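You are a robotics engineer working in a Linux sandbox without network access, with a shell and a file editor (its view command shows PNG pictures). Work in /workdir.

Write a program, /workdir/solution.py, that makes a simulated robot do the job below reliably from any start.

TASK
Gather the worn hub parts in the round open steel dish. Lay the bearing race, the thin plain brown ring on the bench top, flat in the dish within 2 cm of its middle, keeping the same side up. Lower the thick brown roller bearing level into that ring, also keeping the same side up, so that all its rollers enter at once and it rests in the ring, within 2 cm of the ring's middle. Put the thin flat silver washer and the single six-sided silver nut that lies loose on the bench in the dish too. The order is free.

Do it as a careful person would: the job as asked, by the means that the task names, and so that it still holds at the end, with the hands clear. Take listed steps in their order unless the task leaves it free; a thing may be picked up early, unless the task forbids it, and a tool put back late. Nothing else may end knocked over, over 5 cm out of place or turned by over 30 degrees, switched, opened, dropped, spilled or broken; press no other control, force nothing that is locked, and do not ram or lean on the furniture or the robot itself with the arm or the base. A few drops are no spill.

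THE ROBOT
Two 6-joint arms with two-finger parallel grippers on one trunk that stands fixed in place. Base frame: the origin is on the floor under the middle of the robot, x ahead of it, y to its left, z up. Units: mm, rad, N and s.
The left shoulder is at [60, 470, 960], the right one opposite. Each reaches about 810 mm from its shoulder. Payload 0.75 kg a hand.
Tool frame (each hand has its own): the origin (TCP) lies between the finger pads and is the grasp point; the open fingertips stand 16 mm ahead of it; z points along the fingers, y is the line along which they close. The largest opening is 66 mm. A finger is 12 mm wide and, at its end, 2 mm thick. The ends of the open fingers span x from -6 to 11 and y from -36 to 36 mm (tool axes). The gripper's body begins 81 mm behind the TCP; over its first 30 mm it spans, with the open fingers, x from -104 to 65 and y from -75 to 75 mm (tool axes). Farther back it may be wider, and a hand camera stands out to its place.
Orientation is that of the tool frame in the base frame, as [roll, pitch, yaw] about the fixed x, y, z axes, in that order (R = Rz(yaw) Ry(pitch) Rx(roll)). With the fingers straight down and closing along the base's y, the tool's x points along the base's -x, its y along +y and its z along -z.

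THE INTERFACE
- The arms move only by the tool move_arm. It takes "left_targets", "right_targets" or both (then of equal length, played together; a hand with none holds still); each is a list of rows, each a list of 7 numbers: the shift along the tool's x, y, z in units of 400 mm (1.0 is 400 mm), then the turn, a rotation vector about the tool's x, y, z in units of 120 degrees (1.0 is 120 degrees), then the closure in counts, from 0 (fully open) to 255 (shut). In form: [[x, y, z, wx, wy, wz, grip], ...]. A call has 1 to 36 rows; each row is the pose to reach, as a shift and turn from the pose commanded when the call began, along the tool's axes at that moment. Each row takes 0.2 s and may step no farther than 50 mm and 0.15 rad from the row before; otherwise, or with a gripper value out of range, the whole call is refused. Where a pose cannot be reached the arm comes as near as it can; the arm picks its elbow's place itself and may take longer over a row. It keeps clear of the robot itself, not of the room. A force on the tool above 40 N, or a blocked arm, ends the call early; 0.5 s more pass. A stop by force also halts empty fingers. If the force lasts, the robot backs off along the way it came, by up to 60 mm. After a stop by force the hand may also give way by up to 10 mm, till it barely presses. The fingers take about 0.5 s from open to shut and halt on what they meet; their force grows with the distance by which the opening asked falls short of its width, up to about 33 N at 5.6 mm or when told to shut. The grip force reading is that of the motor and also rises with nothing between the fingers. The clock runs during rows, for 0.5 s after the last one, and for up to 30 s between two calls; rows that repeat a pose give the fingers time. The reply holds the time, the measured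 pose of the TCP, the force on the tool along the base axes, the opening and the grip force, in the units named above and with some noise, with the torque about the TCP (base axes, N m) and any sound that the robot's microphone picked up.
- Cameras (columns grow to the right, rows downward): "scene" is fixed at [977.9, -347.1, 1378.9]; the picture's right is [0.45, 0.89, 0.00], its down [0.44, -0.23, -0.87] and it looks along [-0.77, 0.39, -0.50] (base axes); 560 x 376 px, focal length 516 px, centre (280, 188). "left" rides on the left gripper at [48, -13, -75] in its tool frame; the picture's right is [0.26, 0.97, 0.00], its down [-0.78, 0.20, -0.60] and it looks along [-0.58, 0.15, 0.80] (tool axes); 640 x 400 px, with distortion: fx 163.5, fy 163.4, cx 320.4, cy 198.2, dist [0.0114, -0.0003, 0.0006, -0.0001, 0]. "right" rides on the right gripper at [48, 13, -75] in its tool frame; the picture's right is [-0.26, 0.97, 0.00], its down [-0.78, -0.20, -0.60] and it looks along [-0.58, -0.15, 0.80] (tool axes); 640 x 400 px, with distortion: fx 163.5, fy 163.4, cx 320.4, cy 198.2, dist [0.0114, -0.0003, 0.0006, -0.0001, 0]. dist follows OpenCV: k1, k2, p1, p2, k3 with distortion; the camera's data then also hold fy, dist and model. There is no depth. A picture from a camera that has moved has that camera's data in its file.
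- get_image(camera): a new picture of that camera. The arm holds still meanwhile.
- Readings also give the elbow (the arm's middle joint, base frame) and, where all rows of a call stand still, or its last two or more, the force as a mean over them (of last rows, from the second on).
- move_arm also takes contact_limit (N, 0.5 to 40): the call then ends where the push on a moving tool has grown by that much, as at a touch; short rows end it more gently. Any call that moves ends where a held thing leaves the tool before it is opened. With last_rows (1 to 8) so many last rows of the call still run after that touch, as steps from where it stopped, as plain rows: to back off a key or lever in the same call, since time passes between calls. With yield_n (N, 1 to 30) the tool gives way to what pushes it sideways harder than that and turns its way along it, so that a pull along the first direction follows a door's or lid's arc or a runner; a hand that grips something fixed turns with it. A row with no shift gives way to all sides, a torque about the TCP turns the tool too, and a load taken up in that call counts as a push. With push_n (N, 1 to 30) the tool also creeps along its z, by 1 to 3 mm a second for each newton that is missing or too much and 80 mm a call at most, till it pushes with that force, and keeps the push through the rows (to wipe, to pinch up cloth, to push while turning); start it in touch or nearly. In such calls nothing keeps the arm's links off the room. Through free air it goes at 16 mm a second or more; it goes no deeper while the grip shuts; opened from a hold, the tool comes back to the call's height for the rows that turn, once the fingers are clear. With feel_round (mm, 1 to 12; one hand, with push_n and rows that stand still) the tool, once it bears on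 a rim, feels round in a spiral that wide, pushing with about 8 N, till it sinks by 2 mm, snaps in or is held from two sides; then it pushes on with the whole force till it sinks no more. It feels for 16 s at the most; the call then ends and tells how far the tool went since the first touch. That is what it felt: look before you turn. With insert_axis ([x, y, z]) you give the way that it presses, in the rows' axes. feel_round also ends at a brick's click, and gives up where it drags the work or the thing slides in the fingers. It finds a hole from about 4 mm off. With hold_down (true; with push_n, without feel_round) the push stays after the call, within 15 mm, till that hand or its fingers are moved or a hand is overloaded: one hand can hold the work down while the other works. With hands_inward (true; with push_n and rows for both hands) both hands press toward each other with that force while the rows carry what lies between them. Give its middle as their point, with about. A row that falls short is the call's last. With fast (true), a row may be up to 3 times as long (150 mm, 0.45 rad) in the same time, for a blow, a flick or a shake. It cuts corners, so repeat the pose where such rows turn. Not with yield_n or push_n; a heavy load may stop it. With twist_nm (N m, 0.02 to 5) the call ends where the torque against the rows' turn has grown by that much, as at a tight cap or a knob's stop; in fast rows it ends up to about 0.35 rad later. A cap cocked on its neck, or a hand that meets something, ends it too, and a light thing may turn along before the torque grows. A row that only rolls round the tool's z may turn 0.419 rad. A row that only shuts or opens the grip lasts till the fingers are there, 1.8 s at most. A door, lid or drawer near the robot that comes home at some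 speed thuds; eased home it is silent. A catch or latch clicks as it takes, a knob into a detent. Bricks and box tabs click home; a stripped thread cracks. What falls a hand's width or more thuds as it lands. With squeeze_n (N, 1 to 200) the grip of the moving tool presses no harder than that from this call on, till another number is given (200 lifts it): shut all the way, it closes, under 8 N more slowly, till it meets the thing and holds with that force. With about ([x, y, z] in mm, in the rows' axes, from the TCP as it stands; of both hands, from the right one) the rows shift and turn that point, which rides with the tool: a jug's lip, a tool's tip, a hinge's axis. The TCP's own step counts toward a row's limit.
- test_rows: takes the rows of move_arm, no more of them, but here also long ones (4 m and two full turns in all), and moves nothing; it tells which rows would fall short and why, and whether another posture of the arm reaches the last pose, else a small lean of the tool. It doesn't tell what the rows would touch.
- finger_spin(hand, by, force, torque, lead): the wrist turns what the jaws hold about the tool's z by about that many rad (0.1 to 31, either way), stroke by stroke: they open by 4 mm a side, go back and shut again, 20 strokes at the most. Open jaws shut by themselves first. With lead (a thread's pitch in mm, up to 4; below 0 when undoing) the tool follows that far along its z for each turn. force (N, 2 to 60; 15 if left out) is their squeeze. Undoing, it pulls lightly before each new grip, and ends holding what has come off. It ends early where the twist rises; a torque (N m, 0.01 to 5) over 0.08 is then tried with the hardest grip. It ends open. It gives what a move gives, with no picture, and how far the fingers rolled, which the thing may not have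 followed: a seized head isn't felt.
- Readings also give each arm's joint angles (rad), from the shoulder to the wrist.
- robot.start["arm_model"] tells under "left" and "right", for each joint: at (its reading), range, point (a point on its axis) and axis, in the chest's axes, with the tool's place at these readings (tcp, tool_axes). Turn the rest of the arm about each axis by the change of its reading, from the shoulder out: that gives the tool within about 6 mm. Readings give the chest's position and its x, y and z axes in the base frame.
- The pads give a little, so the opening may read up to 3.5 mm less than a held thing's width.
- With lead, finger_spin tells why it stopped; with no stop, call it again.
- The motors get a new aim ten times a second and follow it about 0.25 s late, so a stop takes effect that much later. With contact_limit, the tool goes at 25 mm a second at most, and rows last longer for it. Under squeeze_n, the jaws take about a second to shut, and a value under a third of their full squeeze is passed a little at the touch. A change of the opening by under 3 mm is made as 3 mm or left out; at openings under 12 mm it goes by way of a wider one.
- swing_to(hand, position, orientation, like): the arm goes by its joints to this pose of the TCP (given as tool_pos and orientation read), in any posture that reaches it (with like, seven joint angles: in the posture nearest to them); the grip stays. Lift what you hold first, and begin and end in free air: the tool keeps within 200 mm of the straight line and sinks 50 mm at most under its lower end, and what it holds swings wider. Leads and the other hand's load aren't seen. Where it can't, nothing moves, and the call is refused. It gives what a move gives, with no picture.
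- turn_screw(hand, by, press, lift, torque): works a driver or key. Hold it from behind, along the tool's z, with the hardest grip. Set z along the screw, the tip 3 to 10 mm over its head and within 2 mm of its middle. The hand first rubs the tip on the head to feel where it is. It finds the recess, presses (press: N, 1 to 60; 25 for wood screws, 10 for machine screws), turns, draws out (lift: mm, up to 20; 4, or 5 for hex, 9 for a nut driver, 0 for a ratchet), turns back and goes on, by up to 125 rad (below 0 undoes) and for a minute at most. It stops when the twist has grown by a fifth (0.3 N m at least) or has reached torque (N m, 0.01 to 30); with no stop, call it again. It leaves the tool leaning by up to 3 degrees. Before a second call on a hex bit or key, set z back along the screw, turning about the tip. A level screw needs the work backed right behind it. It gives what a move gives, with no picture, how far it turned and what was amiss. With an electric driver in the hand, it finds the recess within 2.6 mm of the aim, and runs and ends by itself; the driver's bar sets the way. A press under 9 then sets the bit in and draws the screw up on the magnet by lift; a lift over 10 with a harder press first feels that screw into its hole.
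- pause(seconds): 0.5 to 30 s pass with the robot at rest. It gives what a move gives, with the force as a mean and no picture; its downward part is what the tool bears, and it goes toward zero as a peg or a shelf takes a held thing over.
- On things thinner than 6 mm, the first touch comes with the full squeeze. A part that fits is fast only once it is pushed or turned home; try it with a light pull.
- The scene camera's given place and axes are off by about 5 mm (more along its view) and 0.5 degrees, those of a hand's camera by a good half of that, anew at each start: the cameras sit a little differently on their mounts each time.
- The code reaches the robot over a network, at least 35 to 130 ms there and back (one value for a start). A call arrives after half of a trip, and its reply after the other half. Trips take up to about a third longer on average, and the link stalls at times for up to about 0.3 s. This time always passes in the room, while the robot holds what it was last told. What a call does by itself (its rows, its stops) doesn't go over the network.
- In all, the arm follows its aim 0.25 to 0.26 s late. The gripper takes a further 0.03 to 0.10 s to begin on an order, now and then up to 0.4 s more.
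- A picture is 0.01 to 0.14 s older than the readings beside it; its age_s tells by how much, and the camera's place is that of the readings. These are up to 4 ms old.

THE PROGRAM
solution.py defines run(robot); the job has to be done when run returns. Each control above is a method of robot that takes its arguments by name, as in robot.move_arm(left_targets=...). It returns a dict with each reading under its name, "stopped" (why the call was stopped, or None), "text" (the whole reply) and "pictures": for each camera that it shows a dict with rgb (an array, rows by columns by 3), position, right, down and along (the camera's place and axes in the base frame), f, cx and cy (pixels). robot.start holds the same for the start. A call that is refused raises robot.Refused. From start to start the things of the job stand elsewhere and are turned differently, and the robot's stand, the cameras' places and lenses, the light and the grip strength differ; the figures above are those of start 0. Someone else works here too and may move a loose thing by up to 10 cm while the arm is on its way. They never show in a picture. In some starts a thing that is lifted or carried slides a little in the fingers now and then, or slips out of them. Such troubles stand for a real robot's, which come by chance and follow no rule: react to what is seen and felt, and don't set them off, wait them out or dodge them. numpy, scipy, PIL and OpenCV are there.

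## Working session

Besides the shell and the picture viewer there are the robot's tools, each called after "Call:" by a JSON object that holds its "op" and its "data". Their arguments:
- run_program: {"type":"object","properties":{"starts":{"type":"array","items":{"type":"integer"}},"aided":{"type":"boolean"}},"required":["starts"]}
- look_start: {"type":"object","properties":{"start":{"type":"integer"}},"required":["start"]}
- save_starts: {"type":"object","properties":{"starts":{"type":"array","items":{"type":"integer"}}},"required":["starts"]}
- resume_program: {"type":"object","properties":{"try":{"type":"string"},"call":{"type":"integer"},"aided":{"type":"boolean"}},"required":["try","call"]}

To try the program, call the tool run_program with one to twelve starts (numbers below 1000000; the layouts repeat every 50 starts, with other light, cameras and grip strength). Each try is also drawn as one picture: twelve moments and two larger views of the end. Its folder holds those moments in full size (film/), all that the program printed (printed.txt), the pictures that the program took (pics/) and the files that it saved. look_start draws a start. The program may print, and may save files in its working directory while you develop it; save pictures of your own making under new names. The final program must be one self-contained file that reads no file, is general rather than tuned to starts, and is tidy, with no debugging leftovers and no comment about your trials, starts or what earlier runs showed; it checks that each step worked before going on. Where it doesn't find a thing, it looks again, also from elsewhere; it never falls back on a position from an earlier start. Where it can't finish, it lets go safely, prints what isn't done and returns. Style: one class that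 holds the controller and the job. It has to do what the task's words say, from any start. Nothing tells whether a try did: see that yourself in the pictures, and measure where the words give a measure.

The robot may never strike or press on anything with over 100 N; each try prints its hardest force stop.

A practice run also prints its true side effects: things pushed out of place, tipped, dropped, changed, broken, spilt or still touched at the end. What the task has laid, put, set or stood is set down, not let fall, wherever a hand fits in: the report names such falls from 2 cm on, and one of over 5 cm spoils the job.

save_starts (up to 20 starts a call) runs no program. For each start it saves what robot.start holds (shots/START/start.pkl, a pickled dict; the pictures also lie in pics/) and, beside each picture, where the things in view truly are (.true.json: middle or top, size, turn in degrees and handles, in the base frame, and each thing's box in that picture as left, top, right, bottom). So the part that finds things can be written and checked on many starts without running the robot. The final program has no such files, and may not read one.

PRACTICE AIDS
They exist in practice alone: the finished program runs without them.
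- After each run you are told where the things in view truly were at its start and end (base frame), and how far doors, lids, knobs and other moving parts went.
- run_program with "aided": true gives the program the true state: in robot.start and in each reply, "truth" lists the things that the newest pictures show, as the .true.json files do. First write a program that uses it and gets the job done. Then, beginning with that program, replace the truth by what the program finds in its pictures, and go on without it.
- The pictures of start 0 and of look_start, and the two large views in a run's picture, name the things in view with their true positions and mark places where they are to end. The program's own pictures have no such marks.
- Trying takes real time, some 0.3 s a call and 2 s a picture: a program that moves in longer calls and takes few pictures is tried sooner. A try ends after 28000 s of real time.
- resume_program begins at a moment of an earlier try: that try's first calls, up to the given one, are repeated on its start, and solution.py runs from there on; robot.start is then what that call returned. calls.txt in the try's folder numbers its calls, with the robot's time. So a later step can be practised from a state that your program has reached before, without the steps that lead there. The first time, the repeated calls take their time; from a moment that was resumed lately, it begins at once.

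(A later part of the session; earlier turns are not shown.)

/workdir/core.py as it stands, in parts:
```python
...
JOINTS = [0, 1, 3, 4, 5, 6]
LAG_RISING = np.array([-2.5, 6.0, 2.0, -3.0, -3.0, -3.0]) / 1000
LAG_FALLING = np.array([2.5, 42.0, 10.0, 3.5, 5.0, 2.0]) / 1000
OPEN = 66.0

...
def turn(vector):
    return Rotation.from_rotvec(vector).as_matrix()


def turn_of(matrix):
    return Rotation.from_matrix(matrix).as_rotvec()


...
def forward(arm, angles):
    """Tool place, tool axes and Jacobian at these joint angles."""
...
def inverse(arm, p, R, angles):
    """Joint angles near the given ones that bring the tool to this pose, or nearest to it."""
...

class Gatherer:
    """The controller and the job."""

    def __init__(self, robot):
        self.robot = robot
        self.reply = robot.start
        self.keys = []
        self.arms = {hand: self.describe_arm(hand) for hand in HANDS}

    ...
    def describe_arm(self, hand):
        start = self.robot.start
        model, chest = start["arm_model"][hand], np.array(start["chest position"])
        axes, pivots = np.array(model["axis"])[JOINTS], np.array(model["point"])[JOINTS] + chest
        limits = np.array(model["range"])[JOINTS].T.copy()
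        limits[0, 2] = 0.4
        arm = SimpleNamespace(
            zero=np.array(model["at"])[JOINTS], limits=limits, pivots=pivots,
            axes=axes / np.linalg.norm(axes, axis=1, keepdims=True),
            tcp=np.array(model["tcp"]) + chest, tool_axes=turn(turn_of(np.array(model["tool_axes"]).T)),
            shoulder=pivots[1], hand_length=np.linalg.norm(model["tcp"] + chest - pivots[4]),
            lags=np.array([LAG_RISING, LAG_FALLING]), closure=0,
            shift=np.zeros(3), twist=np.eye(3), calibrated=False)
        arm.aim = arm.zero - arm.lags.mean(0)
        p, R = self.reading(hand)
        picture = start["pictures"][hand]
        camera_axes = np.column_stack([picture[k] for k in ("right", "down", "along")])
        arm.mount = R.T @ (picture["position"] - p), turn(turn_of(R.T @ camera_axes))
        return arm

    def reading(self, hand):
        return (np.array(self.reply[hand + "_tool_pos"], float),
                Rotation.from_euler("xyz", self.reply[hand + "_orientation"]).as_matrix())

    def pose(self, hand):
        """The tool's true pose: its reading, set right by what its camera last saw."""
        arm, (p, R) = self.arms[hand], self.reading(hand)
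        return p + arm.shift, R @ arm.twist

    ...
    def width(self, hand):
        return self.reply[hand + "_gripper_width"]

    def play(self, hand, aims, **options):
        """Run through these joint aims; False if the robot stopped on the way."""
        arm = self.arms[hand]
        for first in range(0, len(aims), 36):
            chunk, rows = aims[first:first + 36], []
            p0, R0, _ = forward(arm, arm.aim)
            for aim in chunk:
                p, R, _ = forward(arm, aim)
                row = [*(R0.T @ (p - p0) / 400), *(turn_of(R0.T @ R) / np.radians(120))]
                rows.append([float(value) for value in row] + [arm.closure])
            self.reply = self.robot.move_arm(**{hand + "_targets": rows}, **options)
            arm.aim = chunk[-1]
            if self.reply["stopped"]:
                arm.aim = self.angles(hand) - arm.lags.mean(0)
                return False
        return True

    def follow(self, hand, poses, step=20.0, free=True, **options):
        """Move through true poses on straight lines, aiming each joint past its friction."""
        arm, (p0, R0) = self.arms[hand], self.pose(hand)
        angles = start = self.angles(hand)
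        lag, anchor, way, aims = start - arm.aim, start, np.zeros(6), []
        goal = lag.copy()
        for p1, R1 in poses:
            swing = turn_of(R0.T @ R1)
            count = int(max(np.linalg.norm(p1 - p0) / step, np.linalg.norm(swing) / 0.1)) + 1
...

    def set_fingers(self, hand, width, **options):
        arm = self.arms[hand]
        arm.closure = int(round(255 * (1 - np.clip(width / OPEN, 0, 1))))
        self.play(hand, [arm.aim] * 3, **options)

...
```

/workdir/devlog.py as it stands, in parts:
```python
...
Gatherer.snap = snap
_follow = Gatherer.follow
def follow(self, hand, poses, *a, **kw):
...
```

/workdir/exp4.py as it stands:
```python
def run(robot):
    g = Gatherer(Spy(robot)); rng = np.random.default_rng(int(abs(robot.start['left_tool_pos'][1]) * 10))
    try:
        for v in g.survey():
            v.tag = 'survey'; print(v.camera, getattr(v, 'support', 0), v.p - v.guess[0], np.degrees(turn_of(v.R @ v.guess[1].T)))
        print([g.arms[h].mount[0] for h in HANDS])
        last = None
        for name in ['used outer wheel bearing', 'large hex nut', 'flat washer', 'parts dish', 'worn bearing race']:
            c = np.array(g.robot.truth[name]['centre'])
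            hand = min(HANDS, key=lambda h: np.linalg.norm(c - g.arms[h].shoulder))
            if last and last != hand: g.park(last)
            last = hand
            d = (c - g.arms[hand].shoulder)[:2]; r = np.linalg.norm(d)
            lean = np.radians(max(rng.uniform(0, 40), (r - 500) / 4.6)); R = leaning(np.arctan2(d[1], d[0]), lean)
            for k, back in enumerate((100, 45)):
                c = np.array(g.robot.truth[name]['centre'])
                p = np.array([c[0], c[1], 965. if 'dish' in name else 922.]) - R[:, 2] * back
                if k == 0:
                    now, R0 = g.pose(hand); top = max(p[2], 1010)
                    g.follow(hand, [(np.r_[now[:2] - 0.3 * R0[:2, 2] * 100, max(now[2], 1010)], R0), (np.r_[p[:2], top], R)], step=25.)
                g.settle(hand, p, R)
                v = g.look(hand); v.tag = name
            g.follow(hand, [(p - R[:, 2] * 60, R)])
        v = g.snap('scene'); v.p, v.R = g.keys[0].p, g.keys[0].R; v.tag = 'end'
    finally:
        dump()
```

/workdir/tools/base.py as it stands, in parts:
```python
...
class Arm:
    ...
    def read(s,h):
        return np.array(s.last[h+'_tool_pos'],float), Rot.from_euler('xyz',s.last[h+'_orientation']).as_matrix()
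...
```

Call:
{"op": "run_program", "data": {"starts": [4], "aided": true}}

```text
start 4: the program ran to its end; ended at 84 s after 58 calls; force stops 0; side effects: none; picture: runs/007_start4/film.png
truly, at the start (base frame, mm): worn bearing race middle [500.0, 160.0, 907.0], turned -90.0 degrees; dish top [583.0, 12.0, 914.0], turned 116.0 degrees; used outer wheel bearing middle [532.0, -249.0, 908.0], turned -83.0 degrees; flat washer middle [386.0, 111.0, 901.0], turned -29.0 degrees; parts dish middle [583.0, 12.0, 921.0], turned 116.0 degrees; large hex nut middle [420.0, -50.0, 905.0], turned -90.0 degrees
truly, at the end (base frame, mm): worn bearing race middle [500.0, 160.0, 907.0], turned -90.0 degrees; dish top [583.0, 12.0, 914.0], turned 116.0 degrees; used outer wheel bearing middle [532.0, -249.0, 908.0], turned -83.0 degrees; flat washer middle [386.0, 111.0, 901.0], turned -29.0 degrees; parts dish middle [583.0, 12.0, 921.0], turned 116.0 degrees; large hex nut middle [420.0, -50.0, 905.0], turned -90.0 degrees; hand ratchet middle [600.0, 368.0, 910.0], turned -90.0 degrees; battery pack middle [730.0, 249.0, 921.0], turned 97.0 degrees; cordless ratchet middle [730.0, 389.0, 921.0], turned 100.0 degrees; short socket middle [649.0, -486.0, 917.0], turned -131.0 degrees; short socket middle [654.0, -466.0, 917.0], turned -107.0 degrees; short socket middle [643.0, -506.0, 917.0], turned -111.0 degrees; short socket middle [660.0, -445.0, 917.0], turned -139.0 degrees; short socket middle [668.0, -424.0, 918.0], turned -35.0 degrees; short socket middle [674.0, -400.0, 918.0], turned -109.0 degrees; short socket middle [683.0, -374.0, 918.0], turned -105.0 degrees
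truly, parts that move: hand ratchet reverse lever turns from -30 (shut) to 30 (open) degrees: -30 at the start, -30 to -30 on the way, -30 at the end; hand ratchet drive square turns from 0 (shut) to 360 (open) degrees: -0 at the start, -0 to -0 on the way, -0 at the end; cordless ratchet trigger slides from 0 (shut) to 4 (open) mm: -0 at the start, -0 to -0 on the way, -0 at the end
1. ] [-0.  -0.2  0. ] el 2.07 F [1 0 8] w 66.1 0.0 lag [[9, 37], [-1, 12]]
   37 look l sup 1096 shift [-0.4  0.3  0.8] twist [-0.4  0.1  3.5] cpu 1.1
   38 t58 l to [367.2 131.8 957.2] err [ 1.3  2.3 -0.8] [-0.4  0.4  0.8] el 2.05 F [-9  9  1] w 66.1 0.0 lag [[8, 37], [-1, 15]]
   39 t60 l to [367.2 131.8 957.2] err [-0.1  0.9 -0.6] [ 0.2 -0.2 -0.2] el 2.04 F [-7 10 -2] w 66.1 0.1 lag [[8, 37], [-1, 15]]
   40 look l sup 820 shift [-0.4 -0.6  0.3] twist [-0.3  0.1  3.6] cpu 0.9
   41 t62 l to [ 342.   159.4 1004.1] err [-2.2  0.  -0.6] [ 0.3  0.4 -0.5] el 2.08 F [  9 -13   0] w 66.1 0.1 lag [[8, 36], [-1, 15]]
   42 t65 l to [ 532.3   56.4 1038.8] err [ 0.2  3.  -3.1] [ 0.1 -0.1  0. ] el 1.14 F [-19  15  -6] w 66.1 0.0 lag [[5, 36], [-1, 25]]
   43 t66 l to [ 532.3   56.4 1038.8] err [ 0.6 -0.3 -0.9] [0.2 0.3 0.1] el 1.11 F [-17  17  -7] w 66.1 0.1 lag [[7, 36], [-1, 25]]
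   44 look l sup 935 shift [1.7 0.8 0.8] twist [-0.7  0.1  3.3] cpu 1.1
   45 t69 l to [560.2  32.  998.2] err [ 0.9 -1.8 -2.3] [-0.1  0.2  0. ] el 0.97 F [-19  18  -4] w 66.1 0.0 lag [[12, 36], [-1, 19]]
   46 t70 l to [560.2  32.  998.2] err [ 0.1 -1.6 -4.9] [ 0.3  0.1 -0.4] el 0.97 F [ 17 -14   4] w 66.1 0.1 lag [[12, 36], [-3, 19]]
   47 t71 l to [560.2  32.  998.2] err [ -1.2   1.3 -11.1] [1.  0.9 0.1] el 0.99 F [ 14 -11  -2] w 66.1 0.1 lag [[12, 36], [1, 19]]
   48 t72 l to [560.2  32.  998.2] err [ 0.7 -1.8 -0.1] [-0.2 -0.1  0.2] el 0.97 F [ 5 -4 -6] w 66.1 0.0 lag [[12, 49], [1, 15]]
   49 t73 l to [560.2  32.  998.2] err [-0.1 -1.6  2.3] [-0.3 -0.3 -0.4] el 0.97 F [ 23 -21   2] w 66.1 0.0 lag [[12, 55], [0, 15]]
   50 look l sup 744 shift [1.6 0.6 0.2] twist [-0.7  0.1  3.3] cpu 0.8
   51 t75 l to [ 529.7   58.6 1042.5] err [0.2 0.3 2.4] [ 0.  -0.2 -0. ] el 1.13 F [ 19 -17   3] w 66.1 0.2 lag [[12, 57], [-3, 15]]
   52 t78 l to [ 481.3  173.2 1019.4] err [ 1.1 -0.   0.8] [-0.3 -0.5  0.3] el 1.19 F [-10   7  -3] w 66.1 0.2 lag [[10, 57], [-3, 18]]
   53 t79 l to [ 481.3  173.2 1019.4] err [-0.   0.8 -1.3] [0.3 0.2 0.3] el 1.19 F [-15  11  -6] w 66.1 0.1 lag [[10, 57], [-3, 19]]
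   54 look l sup 1678 shift [1.2 2.9 0.6] twist [-1.   0.1  2.8] cpu 0.8
   55 t81 l to [491.6 165.9 965.8] err [ 0.1 -0.9 -1.9] [-0.1  0.  -0.4] el 1.26 F [ 4 -1  7] w 66.1 0.1 lag [[12, 57], [-2, 19]]
   56 look l sup 1292 shift [1.2 2.4 0.1] twist [-1.   0.1  3. ] cpu 0.7
   57 t84 l to [ 480.4  173.8 1024.2] err [-1.3 -1.7  4.5] [-0.  -0.  -0.2] el 1.16 F [-2  1 -9] w 66.1 0.1 lag [[12, 57], [-2, 12]]
```

```bash
cd /workdir; cat runs/007_start4/printed.txt
```

```text
    2 t2 r to [ 330. -190. 1110.] err [ 0.5  0.4 -1. ] [-0.1 -0.1 -0. ] el 1.30 F [13 15 10] w 66.1 0.1 lag [[6, 43], [3, 10]]
    4 t3 r to [ 420. -190. 1105.] err [-1.4  0.9 -2.4] [-0.6  0.5  0. ] el 1.14 F [-15 -12 -10] w 66.1 0.1 lag [[9, 43], [3, 9]]
    6 t5 r to [ 480. -190. 1085.] err [3.7 0.9 0. ] [ 0.  -0.4  0.1] el 1.26 F [17 13  8] w 66.1 0.0 lag [[9, 43], [-2, 9]]
    8 t8 r to [ 330. -400. 1100.] err [-5.2 -1.7  5.3] [-0.  -1.1  0.1] el 1.78 F [12  5  6] w 66.1 0.1 lag [[9, 33], [-1, 9]]
    9 t9 l to [ 330.  190. 1110.] err [0.4 0.4 0.3] [ 0.3 -0.2  0.3] el 1.29 F [ 13 -15  11] w 66.1 0.1 lag [[6, 43], [0, 10]]
   11 t11 l to [ 420.  190. 1105.] err [-0.5 -0.5 -3.3] [ 0.4  0.3 -0.4] el 1.15 F [-14  11  -9] w 66.1 0.1 lag [[8, 43], [0, 12]]
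   13 t13 l to [ 480.  190. 1085.] err [ 1.   0.4 -0.3] [0.2 0.1 0.2] el 1.26 F [ 15 -13   9] w 66.1 0.0 lag [[8, 43], [-2, 12]]
   15 t15 l to [ 330.  400. 1100.] err [-2.9  0.5  4. ] [ 0.4 -0.9 -0.2] el 1.78 F [12 -5  7] w 66.1 0.0 lag [[8, 37], [-3, 12]]
scene 0 [-2.2 -5.   1.8] [ 0.3 -0.2 -0.4]
right 113 [ 0.8  0.6 -0.9] [-2.2 -2.7  3.7]
right 1054 [ 1.6  1.3 -0.5] [-2.9 -2.5  3.6]
right 1058 [2.2 1.8 0.3] [-3.8 -2.7  3.8]
left 836 [-0.1  3.7  1.1] [ 0.8 -0.7 -2.3]
left 2023 [0.7 3.8 1.2] [ 1.3 -0.7 -2.2]
left 1736 [1.5 4.1 0.8] [ 1.9 -0.8 -2.2]
[array([ 48.3,  12.6, -72. ]), array([ 46.8, -11.8, -76.7])]
   16 t25 r to [ 502.8 -262.7 1016.7] err [-2.1  0.3 -3.6] [-0.2  0.3  0.1] el 1.47 F [-16  -7  -5] w 66.1 0.1 lag [[9, 33], [-1, 15]]
   17 t26 r to [ 502.8 -262.7 1016.7] err [ 2.  -0.9  0.3] [ 0.1 -0.2 -0.1] el 1.45 F [-16  -8  -6] w 66.1 0.0 lag [[9, 33], [-1, 16]]
   18 t28 r to [ 502.8 -262.7 1016.7] err [-1.1  0.7 -1. ] [-0.1  0.3  0.2] el 1.45 F [12  5  3] w 66.1 0.0 lag [[9, 33], [-1, 16]]
   19 t29 r to [ 502.8 -262.7 1016.7] err [-1.7  0.5 -2. ] [-0.2  0.4  0.1] el 1.46 F [6 4 1] w 66.1 0.1 lag [[9, 33], [-1, 16]]
   20 t30 r to [ 502.8 -262.7 1016.7] err [ 0.7 -0.2 -1. ] [ 0.  -0.1 -0.1] el 1.46 F [-2 -1 -6] w 66.1 0.2 lag [[9, 33], [-1, 16]]
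   21 look r sup 1642 shift [4.2 2.4 0.4] twist [ 2.7 -0.4 -5.7] cpu 1.2
   22 t33 r to [ 518.9 -255.2  964.6] err [ 0.1 -0.4 -0.8] [-0.4  0.1 -0. ] el 1.51 F [3 0 6] w 66.1 0.1 lag [[10, 33], [-3, 16]]
   23 look r sup 1375 shift [ 3.7  3.5 -0.3] twist [ 2.4 -0.4 -6.2] cpu 1.2
   24 t36 r to [ 501.4 -263.4 1021.4] err [ 1.9 -2.1 -6.3] [-0.5  0.8  0. ] el 1.46 F [ 0  1 -8] w 66.1 0.0 lag [[10, 40], [-3, 14]]
   25 t38 r to [ 393.4  -81.  1013.3] err [-0.7 -1.4 -1.7] [-0.2  0.1 -0.3] el 1.47 F [-11 -14  -4] w 66.1 0.0 lag [[9, 40], [-3, 18]]
   26 t39 r to [ 393.4  -81.  1013.3] err [-0.9  2.  -0.2] [0.2 0.1 0.5] el 1.46 F [-12 -12  -4] w 66.1 0.1 lag [[10, 40], [-3, 18]]
   27 t41 r to [ 393.4  -81.  1013.3] err [-0.5 -0.3 -2.7] [-0.3  0.3 -0.2] el 1.47 F [11 12  2] w 66.1 0.0 lag [[10, 40], [-1, 18]]
   28 t42 r to [ 393.4  -81.  1013.3] err [0.9 1.3 1.4] [ 0.2 -0.2 -0.2] el 1.46 F [-3 -2 -9] w 66.1 0.1 lag [[10, 40], [-1, 15]]
   29 t42 r to [ 393.4  -81.  1013.3] err [ 0.2 -0.3 -1.7] [-0.   0.1  0.3] el 1.47 F [ 9 11  0] w 66.1 0.0 lag [[10, 40], [1, 15]]
   30 look r sup 1402 shift [ 1.2  5.2 -0.4] twist [ 2.3 -0.3 -6.1] cpu 1.1
   31 t46 r to [408.  -64.  963.1] err [ 0.2  0.  -1.2] [ 0.1  0.2 -0.1] el 1.48 F [1 4 7] w 66.1 0.1 lag [[11, 40], [1, 15]]
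   32 look r sup 1186 shift [ 0.5  5.8 -0.9] twist [ 2.1 -0.3 -6.4] cpu 0.9
   33 t48 r to [ 392.1  -82.6 1017.8] err [ 0.8 -0.2 -6.3] [-0.4  0.3  0. ] el 1.47 F [ 1  2 -9] w 66.1 0.1 lag [[11, 45], [1, 18]]
   34 t51 r to [ 330. -400. 1100.] err [-3.   1.1  5.1] [-0.2 -1.1  0.1] el 1.77 F [ 1  2 -9] w 66.1 0.0 lag [[11, 38], [1, 17]]
   35 t54 l to [ 344.1  157.1 1010. ] err [-1.6  1.1 -3.4] [ 0.4  0.4 -0.1] el 2.06 F [-1  3  5] w 66.1 0.1 lag [[9, 37], [0, 12]]
   36 t56 l to [ 344.1  157.1 1000.2] err [ 0.7 -0.7  1. ] [-0.  -0.2  0. ] el 2.07 F [1 0 8] w 66.1 0.0 lag [[9, 37], [-1, 12]]
   37 look l sup 1096 shift [-0.4  0.3  0.8] twist [-0.4  0.1  3.5] cpu 1.1
   38 t58 l to [367.2 131.8 957.2] err [ 1.3  2.3 -0.8] [-0.4  0.4  0.8] el 2.05 F [-9  9  1] w 66.1 0.0 lag [[8, 37], [-1, 15]]
   39 t60 l to [367.2 131.8 957.2] err [-0.1  0.9 -0.6] [ 0.2 -0.2 -0.2] el 2.04 F [-7 10 -2] w 66.1 0.1 lag [[8, 37], [-1, 15]]
   40 look l sup 820 shift [-0.4 -0.6  0.3] twist [-0.3  0.1  3.6] cpu 0.9
   41 t62 l to [ 342.   159.4 1004.1] err [-2.2  0.  -0.6] [ 0.3  0.4 -0.5] el 2.08 F [  9 -13   0] w 66.1 0.1 lag [[8, 36], [-1, 15]]
   42 t65 l to [ 532.3   56.4 1038.8] err [ 0.2  3.  -3.1] [ 0.1 -0.1  0. ] el 1.14 F [-19  15  -6] w 66.1 0.0 lag [[5, 36], [-1, 25]]
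   43 t66 l to [ 532.3   56.4 1038.8] err [ 0.6 -0.3 -0.9] [0.2 0.3 0.1] el 1.11 F [-17  17  -7] w 66.1 0.1 lag [[7, 36], [-1, 25]]
   44 look l sup 935 shift [1.7 0.8 0.8] twist [-0.7  0.1  3.3] cpu 1.1
   45 t69 l to [560.2  32.  998.2] err [ 0.9 -1.8 -2.3] [-0.1  0.2  0. ] el 0.97 F [-19  18  -4] w 66.1 0.0 lag [[12, 36], [-1, 19]]
   46 t70 l to [560.2  32.  998.2] err [ 0.1 -1.6 -4.9] [ 0.3  0.1 -0.4] el 0.97 F [ 17 -14   4] w 66.1 0.1 lag [[12, 36], [-3, 19]]
   47 t71 l to [560.2  32.  998.2] err [ -1.2   1.3 -11.1] [1.  0.9 0.1] el 0.99 F [ 14 -11  -2] w 66.1 0.1 lag [[12, 36], [1, 19]]
   48 t72 l to [560.2  32.  998.2] err [ 0.7 -1.8 -0.1] [-0.2 -0.1  0.2] el 0.97 F [ 5 -4 -6] w 66.1 0.0 lag [[12, 49], [1, 15]]
   49 t73 l to [560.2  32.  998.2] err [-0.1 -1.6  2.3] [-0.3 -0.3 -0.4] el 0.97 F [ 23 -21   2] w 66.1 0.0 lag [[12, 55], [0, 15]]
   50 look l sup 744 shift [1.6 0.6 0.2] twist [-0.7  0.1  3.3] cpu 0.8
   51 t75 l to [ 529.7   58.6 1042.5] err [0.2 0.3 2.4] [ 0.  -0.2 -0. ] el 1.13 F [ 19 -17   3] w 66.1 0.2 lag [[12, 57], [-3, 15]]
   52 t78 l to [ 481.3  173.2 1019.4] err [ 1.1 -0.   0.8] [-0.3 -0.5  0.3] el 1.19 F [-10   7  -3] w 66.1 0.2 lag [[10, 57], [-3, 18]]
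   53 t79 l to [ 481.3  173.2 1019.4] err [-0.   0.8 -1.3] [0.3 0.2 0.3] el 1.19 F [-15  11  -6] w 66.1 0.1 lag [[10, 57], [-3, 19]]
   54 look l sup 1678 shift [1.2 2.9 0.6] twist [-1.   0.1  2.8] cpu 0.8
   55 t81 l to [491.6 165.9 965.8] err [ 0.1 -0.9 -1.9] [-0.1  0.  -0.4] el 1.26 F [ 4 -1  7] w 66.1 0.1 lag [[12, 57], [-2, 19]]
   56 look l sup 1292 shift [1.2 2.4 0.1] twist [-1.   0.1  3. ] cpu 0.7
   57 t84 l to [ 480.4  173.8 1024.2] err [-1.3 -1.7  4.5] [-0.  -0.  -0.2] el 1.16 F [-2  1 -9] w 66.1 0.1 lag [[12, 57], [-2, 12]]
```

```bash
cd /workdir; python3 - <<'E'
s=open('core.py').read()
s=s.replace('''LAG_RISING = np.array([-2.5, 6.0, 2.0, -3.0, -3.0, -3.0]) / 1000
LAG_FALLING = np.array([2.5, 42.0, 10.0, 3.5, 5.0, 2.0]) / 1000
''','''LAGS = np.array([[-2.5, 8.0, -1.0, -3.0, -3.0, -3.0], [2.5, 24.0, 13.0, 3.5, 5.0, 2.0]]) / 1000
LAGS_PER_MM_OF_REACH = np.array([[0, 0, 0, 0, 0, 0], [0, 4.2e-5, 0, 0, 0, 0]])
''')
s=s.replace('''            lags=np.array([LAG_RISING, LAG_FALLING]), closure=0,
''','''            lags=LAGS.copy(), closure=0,
''')
s=s.replace('''        arm.aim = arm.zero - arm.lags.mean(0)
        p, R = self.reading(hand)
''','''        p, R = self.reading(hand)
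        arm.aim = arm.zero - lags_at(arm, p).mean(0)
''')
s=s.replace('''arm.aim = self.angles(hand) - arm.lags.mean(0)''','''arm.aim = self.angles(hand) - lags_at(arm, self.reading(hand)[0]).mean(0)''')
s=s.replace('''class Gatherer:''','''def lags_at(arm, p):
    return arm.lags + LAGS_PER_MM_OF_REACH * np.linalg.norm((p - arm.shoulder)[:2])


class Gatherer:''')
a=s.index('    def follow(self'); b=s.index('    def set_fingers')
s=s[:a]+'''    def drive(self, hand, path, free=True, **options):
        """Move through these joint angles, aiming each joint past its friction."""
        arm, start = self.arms[hand], self.angles(hand)
        lag = goal = start - arm.aim
        anchor, way, aims = start, np.zeros(6), []
        for angles in path:
            lags = lags_at(arm, forward(arm, angles)[0])
            moving = np.abs(angles - anchor) > 0.001
            way = np.where(moving, np.sign(angles - anchor), way)
            anchor = np.where(moving, angles, anchor)
            goal = np.where(way > 0, np.minimum(start - arm.aim, lags[0]),
                            np.where(way < 0, np.maximum(start - arm.aim, lags[1]), goal))
            if len(path) > 2:
                goal = np.where(way > 0, lags[0], np.where(way < 0, lags[1], goal))
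            lag = lag + np.clip(goal - lag, -0.025, 0.025)
            aims.append(angles - lag)
        while np.abs(goal - lag).max() > 1e-6:
            lag = lag + np.clip(goal - lag, -0.025, 0.025)
            aims.append(angles - lag)
        done = self.play(hand, aims + aims[-1:], **options)
        if done and free:
            now = self.angles(hand)
            for side, moved in enumerate((way > 0, way < 0)):
                moved &= np.abs(now - start) > 0.004
                arm.lags[side] += 0.4 * moved * (now - arm.aim - lags[side])
        return done

    def follow(self, hand, poses, step=20.0, **options):
        """Move through true poses on straight lines."""
        arm, (p0, R0), path = self.arms[hand], self.pose(hand), [self.angles(hand)]
        for p1, R1 in poses:
            swing = turn_of(R0.T @ R1)
            count = int(max(np.linalg.norm(p1 - p0) / step, np.linalg.norm(swing) / 0.09)) + 1
            for share in np.arange(1, count + 1) / count:
                R = R0 @ turn(swing * share) @ arm.twist.T
                path.append(inverse(arm, p0 + (p1 - p0) * share - arm.shift, R, path[-1]))
            p0, R0 = p1, R1
        return self.drive(hand, path[1:], **options)

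    def nudge(self, hand, p, R, **options):
        """Correct a small miss, sparing the stiff shoulder at the cost of a slight turn."""
        (now, axes), angles = self.pose(hand), self.angles(hand)
        scale = np.array([1, 1, 1, 90, 90, 90.0])
        jacobian = forward(self.arms[hand], angles)[2] * scale[:, None]
        miss = np.r_[p - now, turn_of(R @ axes.T)] * scale
        for damping in ([25, 1e9, 25, 25, 25, 25], [25, 4000, 25, 25, 25, 25]):
            step = np.linalg.solve(jacobian.T @ jacobian + np.diag(damping), jacobian.T @ miss)
            if np.linalg.norm(jacobian @ step - miss) < 1.8:
                break
        return self.drive(hand, [angles + step], **options)

    def settle(self, hand, p, R, across=1.0, upright=2.0, tries=5):
        """Move to a true pose in free air and correct until the readings agree."""
        for attempt in range(tries + 1):
            now, axes = self.pose(hand)
            miss, askew = now - p, np.linalg.norm(turn_of(R.T @ axes))
            if np.linalg.norm(miss[:2]) < across and abs(miss[2]) < upright and askew < 0.025:
                return True
            if attempt == tries:
                return False
            if np.linalg.norm(miss) > 9 or askew > 0.05:
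                self.follow(hand, [(p, R)], step=12.0)
            else:
                self.nudge(hand, p, R)

'''+s[b:]
open('core.py','w').write(s)
s=open('devlog.py').read()
a=s.index('_follow ='); b=s.index('_look =')
s=s[:a]+'''def _report(self, hand, what, p1, R1):
    p, R = self.pose(hand); arm = self.arms[hand]
    print('  %3d t%.0f' % (self.robot.n, self.reply['time_s']), hand[0], what, p1, 'err', p - p1, np.degrees(turn_of(R @ R1.T)), 'el %.2f' % self.angles(hand)[2], 'F', np.round(self.reply[hand + '_wrist_force']).astype(int), 'w', self.width(hand), self.reply[hand + '_grip_force'], np.round(1000 * arm.lags[:, 1:3].T).astype(int).tolist())
_follow = Gatherer.follow
def follow(self, hand, poses, *a, **kw):
    r = _follow(self, hand, poses, *a, **kw); _report(self, hand, 'to', *poses[-1]); return r
Gatherer.follow = follow
_nudge = Gatherer.nudge
def nudge(self, hand, p, R, *a, **kw):
    r = _nudge(self, hand, p, R, *a, **kw); _report(self, hand, 'nu', p, R); return r
Gatherer.nudge = nudge
'''+s[b:]
open('devlog.py','w').write(s)
E
sed -i "s/^    g = Gatherer(Spy(robot))/    import builtins; out = open('out.txt', 'w'); _p = builtins.print; builtins.print = lambda *a, **k: _p(*a, file=out, flush=True)\n    g = Gatherer(Spy(robot))/" exp4.py
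cat core.py devlog.py exp4.py > solution.py
```

```text
(no output)
```

Call:
{"op": "run_program", "data": {"starts": [0,1,2,5,6,8], "aided": true}}

```text
start 0: the program ran to its end; ended at 98 s after 64 calls; force stops 0; side effects: none; picture: runs/008_start0/film.png
truly, at the start (base frame, mm): worn bearing race middle [333.0, 105.0, 907.0], turned -114.0 degrees; dish top [530.0, -3.0, 914.0], turned 25.0 degrees; used outer wheel bearing middle [338.0, -158.0, 908.0], turned -13.0 degrees; flat washer middle [385.0, 13.0, 901.0], turned 57.0 degrees; parts dish middle [530.0, -3.0, 921.0], turned 25.0 degrees; large hex nut middle [370.0, -100.0, 905.0], turned -90.0 degrees; hand ratchet middle [550.0, 318.0, 910.0], turned -90.0 degrees; hand ratchet reverse lever middle [546.0, 381.0, 919.0], turned to -30.0 degrees (shut -30.0, open 30.0); grease brush middle [398.0, 463.0, 904.0], turned -89.0 degrees
truly, at the end (base frame, mm): worn bearing race middle [333.0, 105.0, 907.0], turned -114.0 degrees; dish top [530.0, -3.0, 914.0], turned 25.0 degrees; used outer wheel bearing middle [377.0, -208.0, 908.0], turned -6.0 degrees; flat washer middle [385.0, 13.0, 901.0], turned 57.0 degrees; parts dish middle [530.0, -3.0, 921.0], turned 25.0 degrees; large hex nut middle [370.0, -100.0, 905.0], turned -90.0 degrees; hand ratchet middle [550.0, 318.0, 910.0], turned -90.0 degrees; short socket middle [610.0, -495.0, 917.0], turned -139.0 degrees; short socket middle [618.0, -474.0, 918.0], turned -35.0 degrees; short socket middle [604.0, -516.0, 917.0], turned -107.0 degrees; grease brush middle [398.0, 463.0, 904.0], turned -89.0 degrees; short socket middle [625.0, -450.0, 918.0], turned -109.0 degrees; short socket middle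 [599.0, -536.0, 917.0], turned -131.0 degrees; hand ratchet reverse lever middle [546.0, 381.0, 919.0], turned to -30.0 degrees (shut -30.0, open 30.0); short socket middle [633.0, -424.0, 918.0], turned -105.0 degrees; short socket middle [641.0, -396.0, 918.0], turned -103.0 degrees
truly, parts that move: hand ratchet reverse lever turns from -30 (shut) to 30 (open) degrees: -30 at the start, -30 to -30 on the way, -30 at the end; universal joint head turns from -28 (shut) to 28 (open) degrees: 13 at the start, 13 to 13 on the way, 13 at the end; hand ratchet drive square turns from 0 (shut) to 360 (open) degrees: -0 at the start, -0 to -0 on the way, -0 at the end; cordless ratchet trigger slides from 0 (shut) to 4 (open) mm: -0 at the start, -0 to -0 on the way, -0 at the end; cordless ratchet reverse lever turns from -30 (shut) to 30 (open) degrees: -30 at the start, -30 to -30 on the way, -30 at the end; cordless ratchet drive square turns from 0 (shut) to 360 (open) degrees: 0 at the start, 0 to 0 on the way, 0 at the end

start 1: the program ran to its end; ended at 77 s after 50 calls; force stops 0; side effects: none; picture: runs/008_start1/film.png
truly, at the start (base frame, mm): worn bearing race middle [498.0, 2.0, 907.0], turned 44.0 degrees; dish top [519.0, -144.0, 914.0], turned -175.0 degrees; used outer wheel bearing middle [471.0, -275.0, 908.0], turned -37.0 degrees; flat washer middle [384.0, -27.0, 901.0], turned -93.0 degrees; parts dish middle [519.0, -144.0, 921.0], turned -175.0 degrees; large hex nut middle [370.0, -200.0, 905.0], turned -90.0 degrees; hand ratchet middle [550.0, 218.0, 910.0], turned -90.0 degrees; grease brush middle [398.0, 363.0, 904.0], turned -89.0 degrees; battery pack middle [680.0, 99.0, 921.0], turned 97.0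 degrees
truly, at the end (base frame, mm): worn bearing race middle [498.0, 2.0, 907.0], turned 44.0 degrees; dish top [519.0, -144.0, 914.0], turned -175.0 degrees; used outer wheel bearing middle [471.0, -275.0, 908.0], turned -37.0 degrees; flat washer middle [384.0, -27.0, 901.0], turned -93.0 degrees; parts dish middle [519.0, -144.0, 921.0], turned -175.0 degrees; large hex nut middle [370.0, -200.0, 905.0], turned -90.0 degrees; hand ratchet middle [550.0, 218.0, 910.0], turned -90.0 degrees; battery pack middle [680.0, 99.0, 921.0], turned 97.0 degrees; cordless ratchet trigger middle [680.0, 190.0, 946.0], slid to -0.0 (shut 0.0, open 4.0); cordless ratchet middle [680.0, 239.0, 921.0], turned 100.0 degrees; short socket middle [641.0, -496.0, 918.0], turned -103.0 degrees; short socket middle [633.0, -524.0, 918.0], turned -105.0 degrees; short socket middle [625.0, -550.0, 918.0], turned -109.0 degrees; short socket middle [604.0, -616.0, 917.0], turned -107.0 degrees; socket tray middle [654.0, -518.0, 919.0], turned -105.0 degrees; deep socket middle [678.0, -515.0, 935.0], turned -113.0 degrees
truly, parts that move: hand ratchet reverse lever turns from -30 (shut) to 30 (open) degrees: -30 at the start, -30 to -30 on the way, -30 at the end; hand ratchet drive square turns from 0 (shut) to 360 (open) degrees: -0 at the start, -0 to -0 on the way, -0 at the end; cordless ratchet trigger slides from 0 (shut) to 4 (open) mm: -0 at the start, -0 to -0 on the way, -0 at the end; cordless ratchet reverse lever turns from -30 (shut) to 30 (open) degrees: -30 at the start, -30 to -30 on the way, -30 at the end; cordless ratchet drive square turns from 0 (shut) to 360 (open) degrees: 0 at the start, 0 to 0 on the way, 0 at the end

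start 2: the program ran to its end; ended at 80 s after 54 calls; force stops 0; side effects: none; picture: runs/008_start2/film.png
truly, at the start (base frame, mm): worn bearing race middle [306.0, -47.0, 907.0], turned -133.0 degrees; dish top [470.0, -67.0, 914.0], turned -98.0 degrees; used outer wheel bearing middle [368.0, -375.0, 908.0], turned 6.0 degrees; flat washer middle [272.0, -154.0, 901.0], turned 35.0 degrees; parts dish middle [470.0, -67.0, 921.0], turned -98.0 degrees; large hex nut middle [320.0, -200.0, 905.0], turned -90.0 degrees; red shop rag middle [380.0, 529.0, 903.0], its own corners [[261.0, 644.0, 901.0], [266.0, 417.0, 901.0], [499.0, 418.0, 901.0], [500.0, 644.0, 901.0]], 97% lying open; grease brush middle [349.0, 363.0, 904.0], turned -89.0 degrees; hub dust cap middle [560.0, 530.0, 920.0], turned -90.0 degrees; hand ratchet reverse lever middle [496.0, 281.0, 919.0], turned to -30.0 degrees (shut -30.0, open 30.0); hub dust cap middle [580.0, 620.0, 920.0], turned -90.0 degrees; cordless ratchet drive square middle [630.0, 350.0, 931.0], turned to 0.0 degrees (shut 0.0, open 360.0); short socket middle [591.0, -496.0, 918.0], turned -103.0 degrees; hand ratchet middle [500.0, 218.0, 910.0], turned -90.0 degrees; short socket middle [583.0, -524.0, 918.0], turned -105.0 degrees; short socket middle [574.0, -550.0, 918.0], turned -109.0 degrees
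truly, at the end (base frame, mm): worn bearing race middle [306.0, -47.0, 907.0], turned -133.0 degrees; dish top [470.0, -67.0, 914.0], turned -98.0 degrees; used outer wheel bearing middle [368.0, -375.0, 908.0], turned 6.0 degrees; flat washer middle [272.0, -154.0, 901.0], turned 35.0 degrees; parts dish middle [470.0, -67.0, 921.0], turned -98.0 degrees; large hex nut middle [320.0, -200.0, 905.0], turned -90.0 degrees; grease brush middle [349.0, 363.0, 904.0], turned -89.0 degrees; red shop rag middle [380.0, 529.0, 903.0], its own corners [[261.0, 644.0, 901.0], [266.0, 417.0, 901.0], [499.0, 418.0, 901.0], [500.0, 644.0, 901.0]], 97% lying open; hand ratchet drive square middle [500.0, 310.0, 921.0], turned to -0.0 degrees (shut 0.0, open 360.0); hand ratchet reverse lever middle [496.0, 281.0, 919.0], turned to -30.0 degrees (shut -30.0, open 30.0); hand ratchet middle [500.0, 218.0, 910.0], turned -90.0 degrees; hub dust cap middle [560.0, 530.0, 920.0], turned -90.0 degrees; cordless ratchet drive square middle [630.0, 350.0, 931.0], turned to 0.0 degrees (shut 0.0, open 360.0); cordless ratchet reverse lever middle [626.0, 319.0, 929.0], turned to -30.0 degrees (shut -30.0, open 30.0); battery pack middle [630.0, 99.0, 921.0], turned 97.0 degrees; hub dust cap middle [580.0, 620.0, 920.0], turned -90.0 degrees
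truly, parts that move: hand ratchet reverse lever turns from -30 (shut) to 30 (open) degrees: -30 at the start, -30 to -30 on the way, -30 at the end; cordless ratchet drive square turns from 0 (shut) to 360 (open) degrees: 0 at the start, 0 to 0 on the way, 0 at the end; cordless ratchet trigger slides from 0 (shut) to 4 (open) mm: -0 at the start, -0 to -0 on the way, -0 at the end; hand ratchet drive square turns from 0 (shut) to 360 (open) degrees: -0 at the start, -0 to -0 on the way, -0 at the end; cordless ratchet reverse lever turns from -30 (shut) to 30 (open) degrees: -30 at the start, -30 to -30 on the way, -30 at the end

start 5: the program ran to its end; ended at 93 s after 61 calls; force stops 0; side effects: none; picture: runs/008_start5/film.png
truly, at the start (base frame, mm): worn bearing race middle [468.0, 108.0, 907.0], turned -123.0 degrees; dish top [457.0, -48.0, 914.0], turned 83.0 degrees; used outer wheel bearing middle [355.0, -248.0, 908.0], turned 155.0 degrees; flat washer middle [316.0, 82.0, 901.0], turned 87.0 degrees; parts dish middle [457.0, -48.0, 921.0], turned 83.0 degrees; large hex nut middle [320.0, -100.0, 905.0], turned -90.0 degrees; hand ratchet middle [500.0, 318.0, 910.0], turned -90.0 degrees; short socket middle [591.0, -396.0, 918.0], turned -103.0 degrees; short socket middle [583.0, -424.0, 918.0], turned -105.0 degrees; deep socket middle [658.0, -321.0, 935.0], turned 95.0 degrees; deep socket middle [664.0, -300.0, 935.0], turned 15.0 degrees; deep socket middle [669.0, -280.0, 935.0], turned 45.0 degrees; deep socket middle [652.0, -342.0, 935.0], turned 25.0 degrees; battery pack middle [630.0, 199.0, 921.0], turned 97.0 degrees; deep socket middle [644.0, -364.0, 935.0], turned 65.0 degrees; short socket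 middle [574.0, -450.0, 918.0], turned -109.0 degrees
truly, at the end (base frame, mm): worn bearing race middle [468.0, 108.0, 907.0], turned -123.0 degrees; dish top [457.0, -48.0, 914.0], turned 83.0 degrees; used outer wheel bearing middle [355.0, -248.0, 908.0], turned 155.0 degrees; flat washer middle [316.0, 82.0, 901.0], turned 87.0 degrees; parts dish middle [457.0, -48.0, 921.0], turned 83.0 degrees; large hex nut middle [320.0, -100.0, 905.0], turned -90.0 degrees; battery pack middle [630.0, 199.0, 921.0], turned 97.0 degrees; hand ratchet middle [500.0, 318.0, 910.0], turned -90.0 degrees; cordless ratchet trigger middle [630.0, 290.0, 946.0], slid to -0.0 (shut 0.0, open 4.0); cordless ratchet middle [630.0, 339.0, 921.0], turned 100.0 degrees; hand ratchet drive square middle [500.0, 410.0, 921.0], turned to -0.0 degrees (shut 0.0, open 360.0); short socket middle [568.0, -474.0, 918.0], turned -35.0 degrees; short socket middle [560.0, -495.0, 917.0], turned -139.0 degrees; short socket middle [574.0, -450.0, 918.0], turned -109.0 degrees; short socket middle [554.0, -516.0, 917.0], turned -107.0 degrees; short socket middle [583.0, -424.0, 918.0], turned -105.0 degrees
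truly, parts that move: universal joint head turns from -28 (shut) to 28 (open) degrees: 13 at the start, 13 to 13 on the way, 13 at the end; hand ratchet drive square turns from 0 (shut) to 360 (open) degrees: -0 at the start, -0 to -0 on the way, -0 at the end; hand ratchet reverse lever turns from -30 (shut) to 30 (open) degrees: -30 at the start, -30 to -30 on the way, -30 at the end; cordless ratchet trigger slides from 0 (shut) to 4 (open) mm: -0 at the start, -0 to -0 on the way, -0 at the end; cordless ratchet reverse lever turns from -30 (shut) to 30 (open) degrees: -30 at the start, -30 to -30 on the way, -30 at the end; cordless ratchet drive square turns from 0 (shut) to 360 (open) degrees: 0 at the start, 0 to 0 on the way, 0 at the end

start 6: the program ran to its end; ended at 78 s after 52 calls; force stops 0; side effects: none; picture: runs/008_start6/film.png
truly, at the start (base frame, mm): worn bearing race middle [436.0, 7.0, 907.0], turned 79.0 degrees; dish top [488.0, -136.0, 914.0], turned -162.0 degrees; used outer wheel bearing middle [461.0, -410.0, 908.0], turned -106.0 degrees; flat washer middle [320.0, -74.0, 901.0], turned -48.0 degrees; parts dish middle [488.0, -136.0, 921.0], turned -162.0 degrees; large hex nut middle [370.0, -200.0, 905.0], turned -90.0 degrees; red shop rag middle [430.0, 529.0, 903.0], its own corners [[311.0, 644.0, 901.0], [316.0, 417.0, 901.0], [549.0, 418.0, 901.0], [550.0, 644.0, 901.0]], 97% lying open; grease brush middle [398.0, 363.0, 904.0], turned -89.0 degrees; hub dust cap middle [610.0, 530.0, 920.0], turned -90.0 degrees; hand ratchet drive square middle [550.0, 310.0, 921.0], turned to -0.0 degrees (shut 0.0, open 360.0); hub dust cap middle [630.0, 620.0, 920.0], turned -90.0 degrees; cordless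 ratchet drive square middle [680.0, 350.0, 931.0], turned to 0.0 degrees (shut 0.0, open 360.0); hand ratchet middle [550.0, 218.0, 910.0], turned -90.0 degrees; cordless ratchet middle [680.0, 239.0, 921.0], turned 100.0 degrees; cordless ratchet trigger middle [680.0, 190.0, 946.0], slid to -0.0 (shut 0.0, open 4.0); short socket middle [641.0, -496.0, 918.0], turned -103.0 degrees
truly, at the end (base frame, mm): worn bearing race middle [436.0, 7.0, 907.0], turned 79.0 degrees; dish top [488.0, -136.0, 914.0], turned -162.0 degrees; used outer wheel bearing middle [461.0, -410.0, 908.0], turned -106.0 degrees; flat washer middle [320.0, -74.0, 901.0], turned -48.0 degrees; parts dish middle [488.0, -136.0, 921.0], turned -162.0 degrees; large hex nut middle [370.0, -200.0, 905.0], turned -90.0 degrees; hand ratchet middle [550.0, 218.0, 910.0], turned -90.0 degrees; battery pack middle [680.0, 99.0, 921.0], turned 97.0 degrees; cordless ratchet trigger middle [680.0, 190.0, 946.0], slid to -0.0 (shut 0.0, open 4.0); hand ratchet drive square middle [550.0, 310.0, 921.0], turned to -0.0 degrees (shut 0.0, open 360.0); cordless ratchet middle [680.0, 239.0, 921.0], turned 100.0 degrees; grease brush middle [398.0, 363.0, 904.0], turned -89.0 degrees; short socket middle [641.0, -496.0, 918.0], turned -103.0 degrees; short socket middle [633.0, -524.0, 918.0], turned -105.0 degrees; short socket middle [625.0, -550.0, 918.0], turned -109.0 degrees; short socket middle [618.0, -574.0, 918.0], turned -35.0 degrees
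truly, parts that move: hand ratchet drive square turns from 0 (shut) to 360 (open) degrees: -0 at the start, -0 to -0 on the way, -0 at the end; cordless ratchet drive square turns from 0 (shut) to 360 (open) degrees: 0 at the start, 0 to 0 on the way, 0 at the end; cordless ratchet trigger slides from 0 (shut) to 4 (open) mm: -0 at the start, -0 to -0 on the way, -0 at the end; hand ratchet reverse lever turns from -30 (shut) to 30 (open) degrees: -30 at the start, -30 to -30 on the way, -30 at the end; cordless ratchet reverse lever turns from -30 (shut) to 30 (open) degrees: -30 at the start, -30 to -30 on the way, -30 at the end

start 8: the program ran to its end; ended at 95 s after 66 calls; force stops 0; side effects: none; picture: runs/008_start8/film.png
truly, at the start (base frame, mm): worn bearing race middle [336.0, 223.0, 907.0], turned -2.0 degrees; dish top [460.0, 120.0, 914.0], turned -90.0 degrees; used outer wheel bearing middle [434.0, -30.0, 908.0], turned -54.0 degrees; flat washer middle [271.0, 134.0, 901.0], turned 102.0 degrees; parts dish middle [460.0, 120.0, 921.0], turned -90.0 degrees; large hex nut middle [320.0, 50.0, 905.0], turned -90.0 degrees; hand ratchet middle [500.0, 468.0, 910.0], turned -90.0 degrees; battery pack middle [630.0, 349.0, 921.0], turned 97.0 degrees; cordless ratchet trigger middle [630.0, 440.0, 946.0], slid to -0.0 (shut 0.0, open 4.0); grease brush middle [348.0, 613.0, 904.0], turned -89.0 degrees; short socket middle [591.0, -246.0, 918.0], turned -103.0 degrees; short socket middle [583.0, -274.0, 918.0], turned -105.0 degrees; short socket middle [575.0, -300.0, 918.0], turned -109.0 degrees; cordless ratchet middle [630.0, 489.0, 921.0], turned 100.0 degrees; deep socket middle [658.0, -171.0, 935.0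], turned 95.0 degrees; deep socket middle [652.0, -192.0, 935.0], turned 25.0 degrees
truly, at the end (base frame, mm): worn bearing race middle [336.0, 223.0, 907.0], turned -2.0 degrees; dish top [460.0, 120.0, 914.0], turned -90.0 degrees; used outer wheel bearing middle [434.0, -30.0, 908.0], turned -54.0 degrees; flat washer middle [271.0, 134.0, 901.0], turned 102.0 degrees; parts dish middle [460.0, 120.0, 921.0], turned -90.0 degrees; large hex nut middle [320.0, 50.0, 905.0], turned -90.0 degrees; short socket middle [543.0, -406.0, 917.0], turned -111.0 degrees; short socket middle [549.0, -386.0, 917.0], turned -131.0 degrees; short socket middle [554.0, -366.0, 917.0], turned -107.0 degrees; short socket middle [560.0, -345.0, 917.0], turned -139.0 degrees; hand ratchet middle [500.0, 468.0, 910.0], turned -90.0 degrees; short socket middle [568.0, -324.0, 918.0], turned -35.0 degrees; short socket middle [575.0, -300.0, 918.0], turned -109.0 degrees; battery pack middle [630.0, 349.0, 921.0], turned 97.0 degrees; short socket middle [583.0, -274.0, 918.0], turned -105.0 degrees; deep socket middle [619.0, -292.0, 935.0], turned -85.0 degrees
truly, parts that move: cordless ratchet trigger slides from 0 (shut) to 4 (open) mm: -0 at the start, -0 to -0 on the way, -0 at the end; hand ratchet reverse lever turns from -30 (shut) to 30 (open) degrees: -30 at the start, -30 to -30 on the way, -30 at the end
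```

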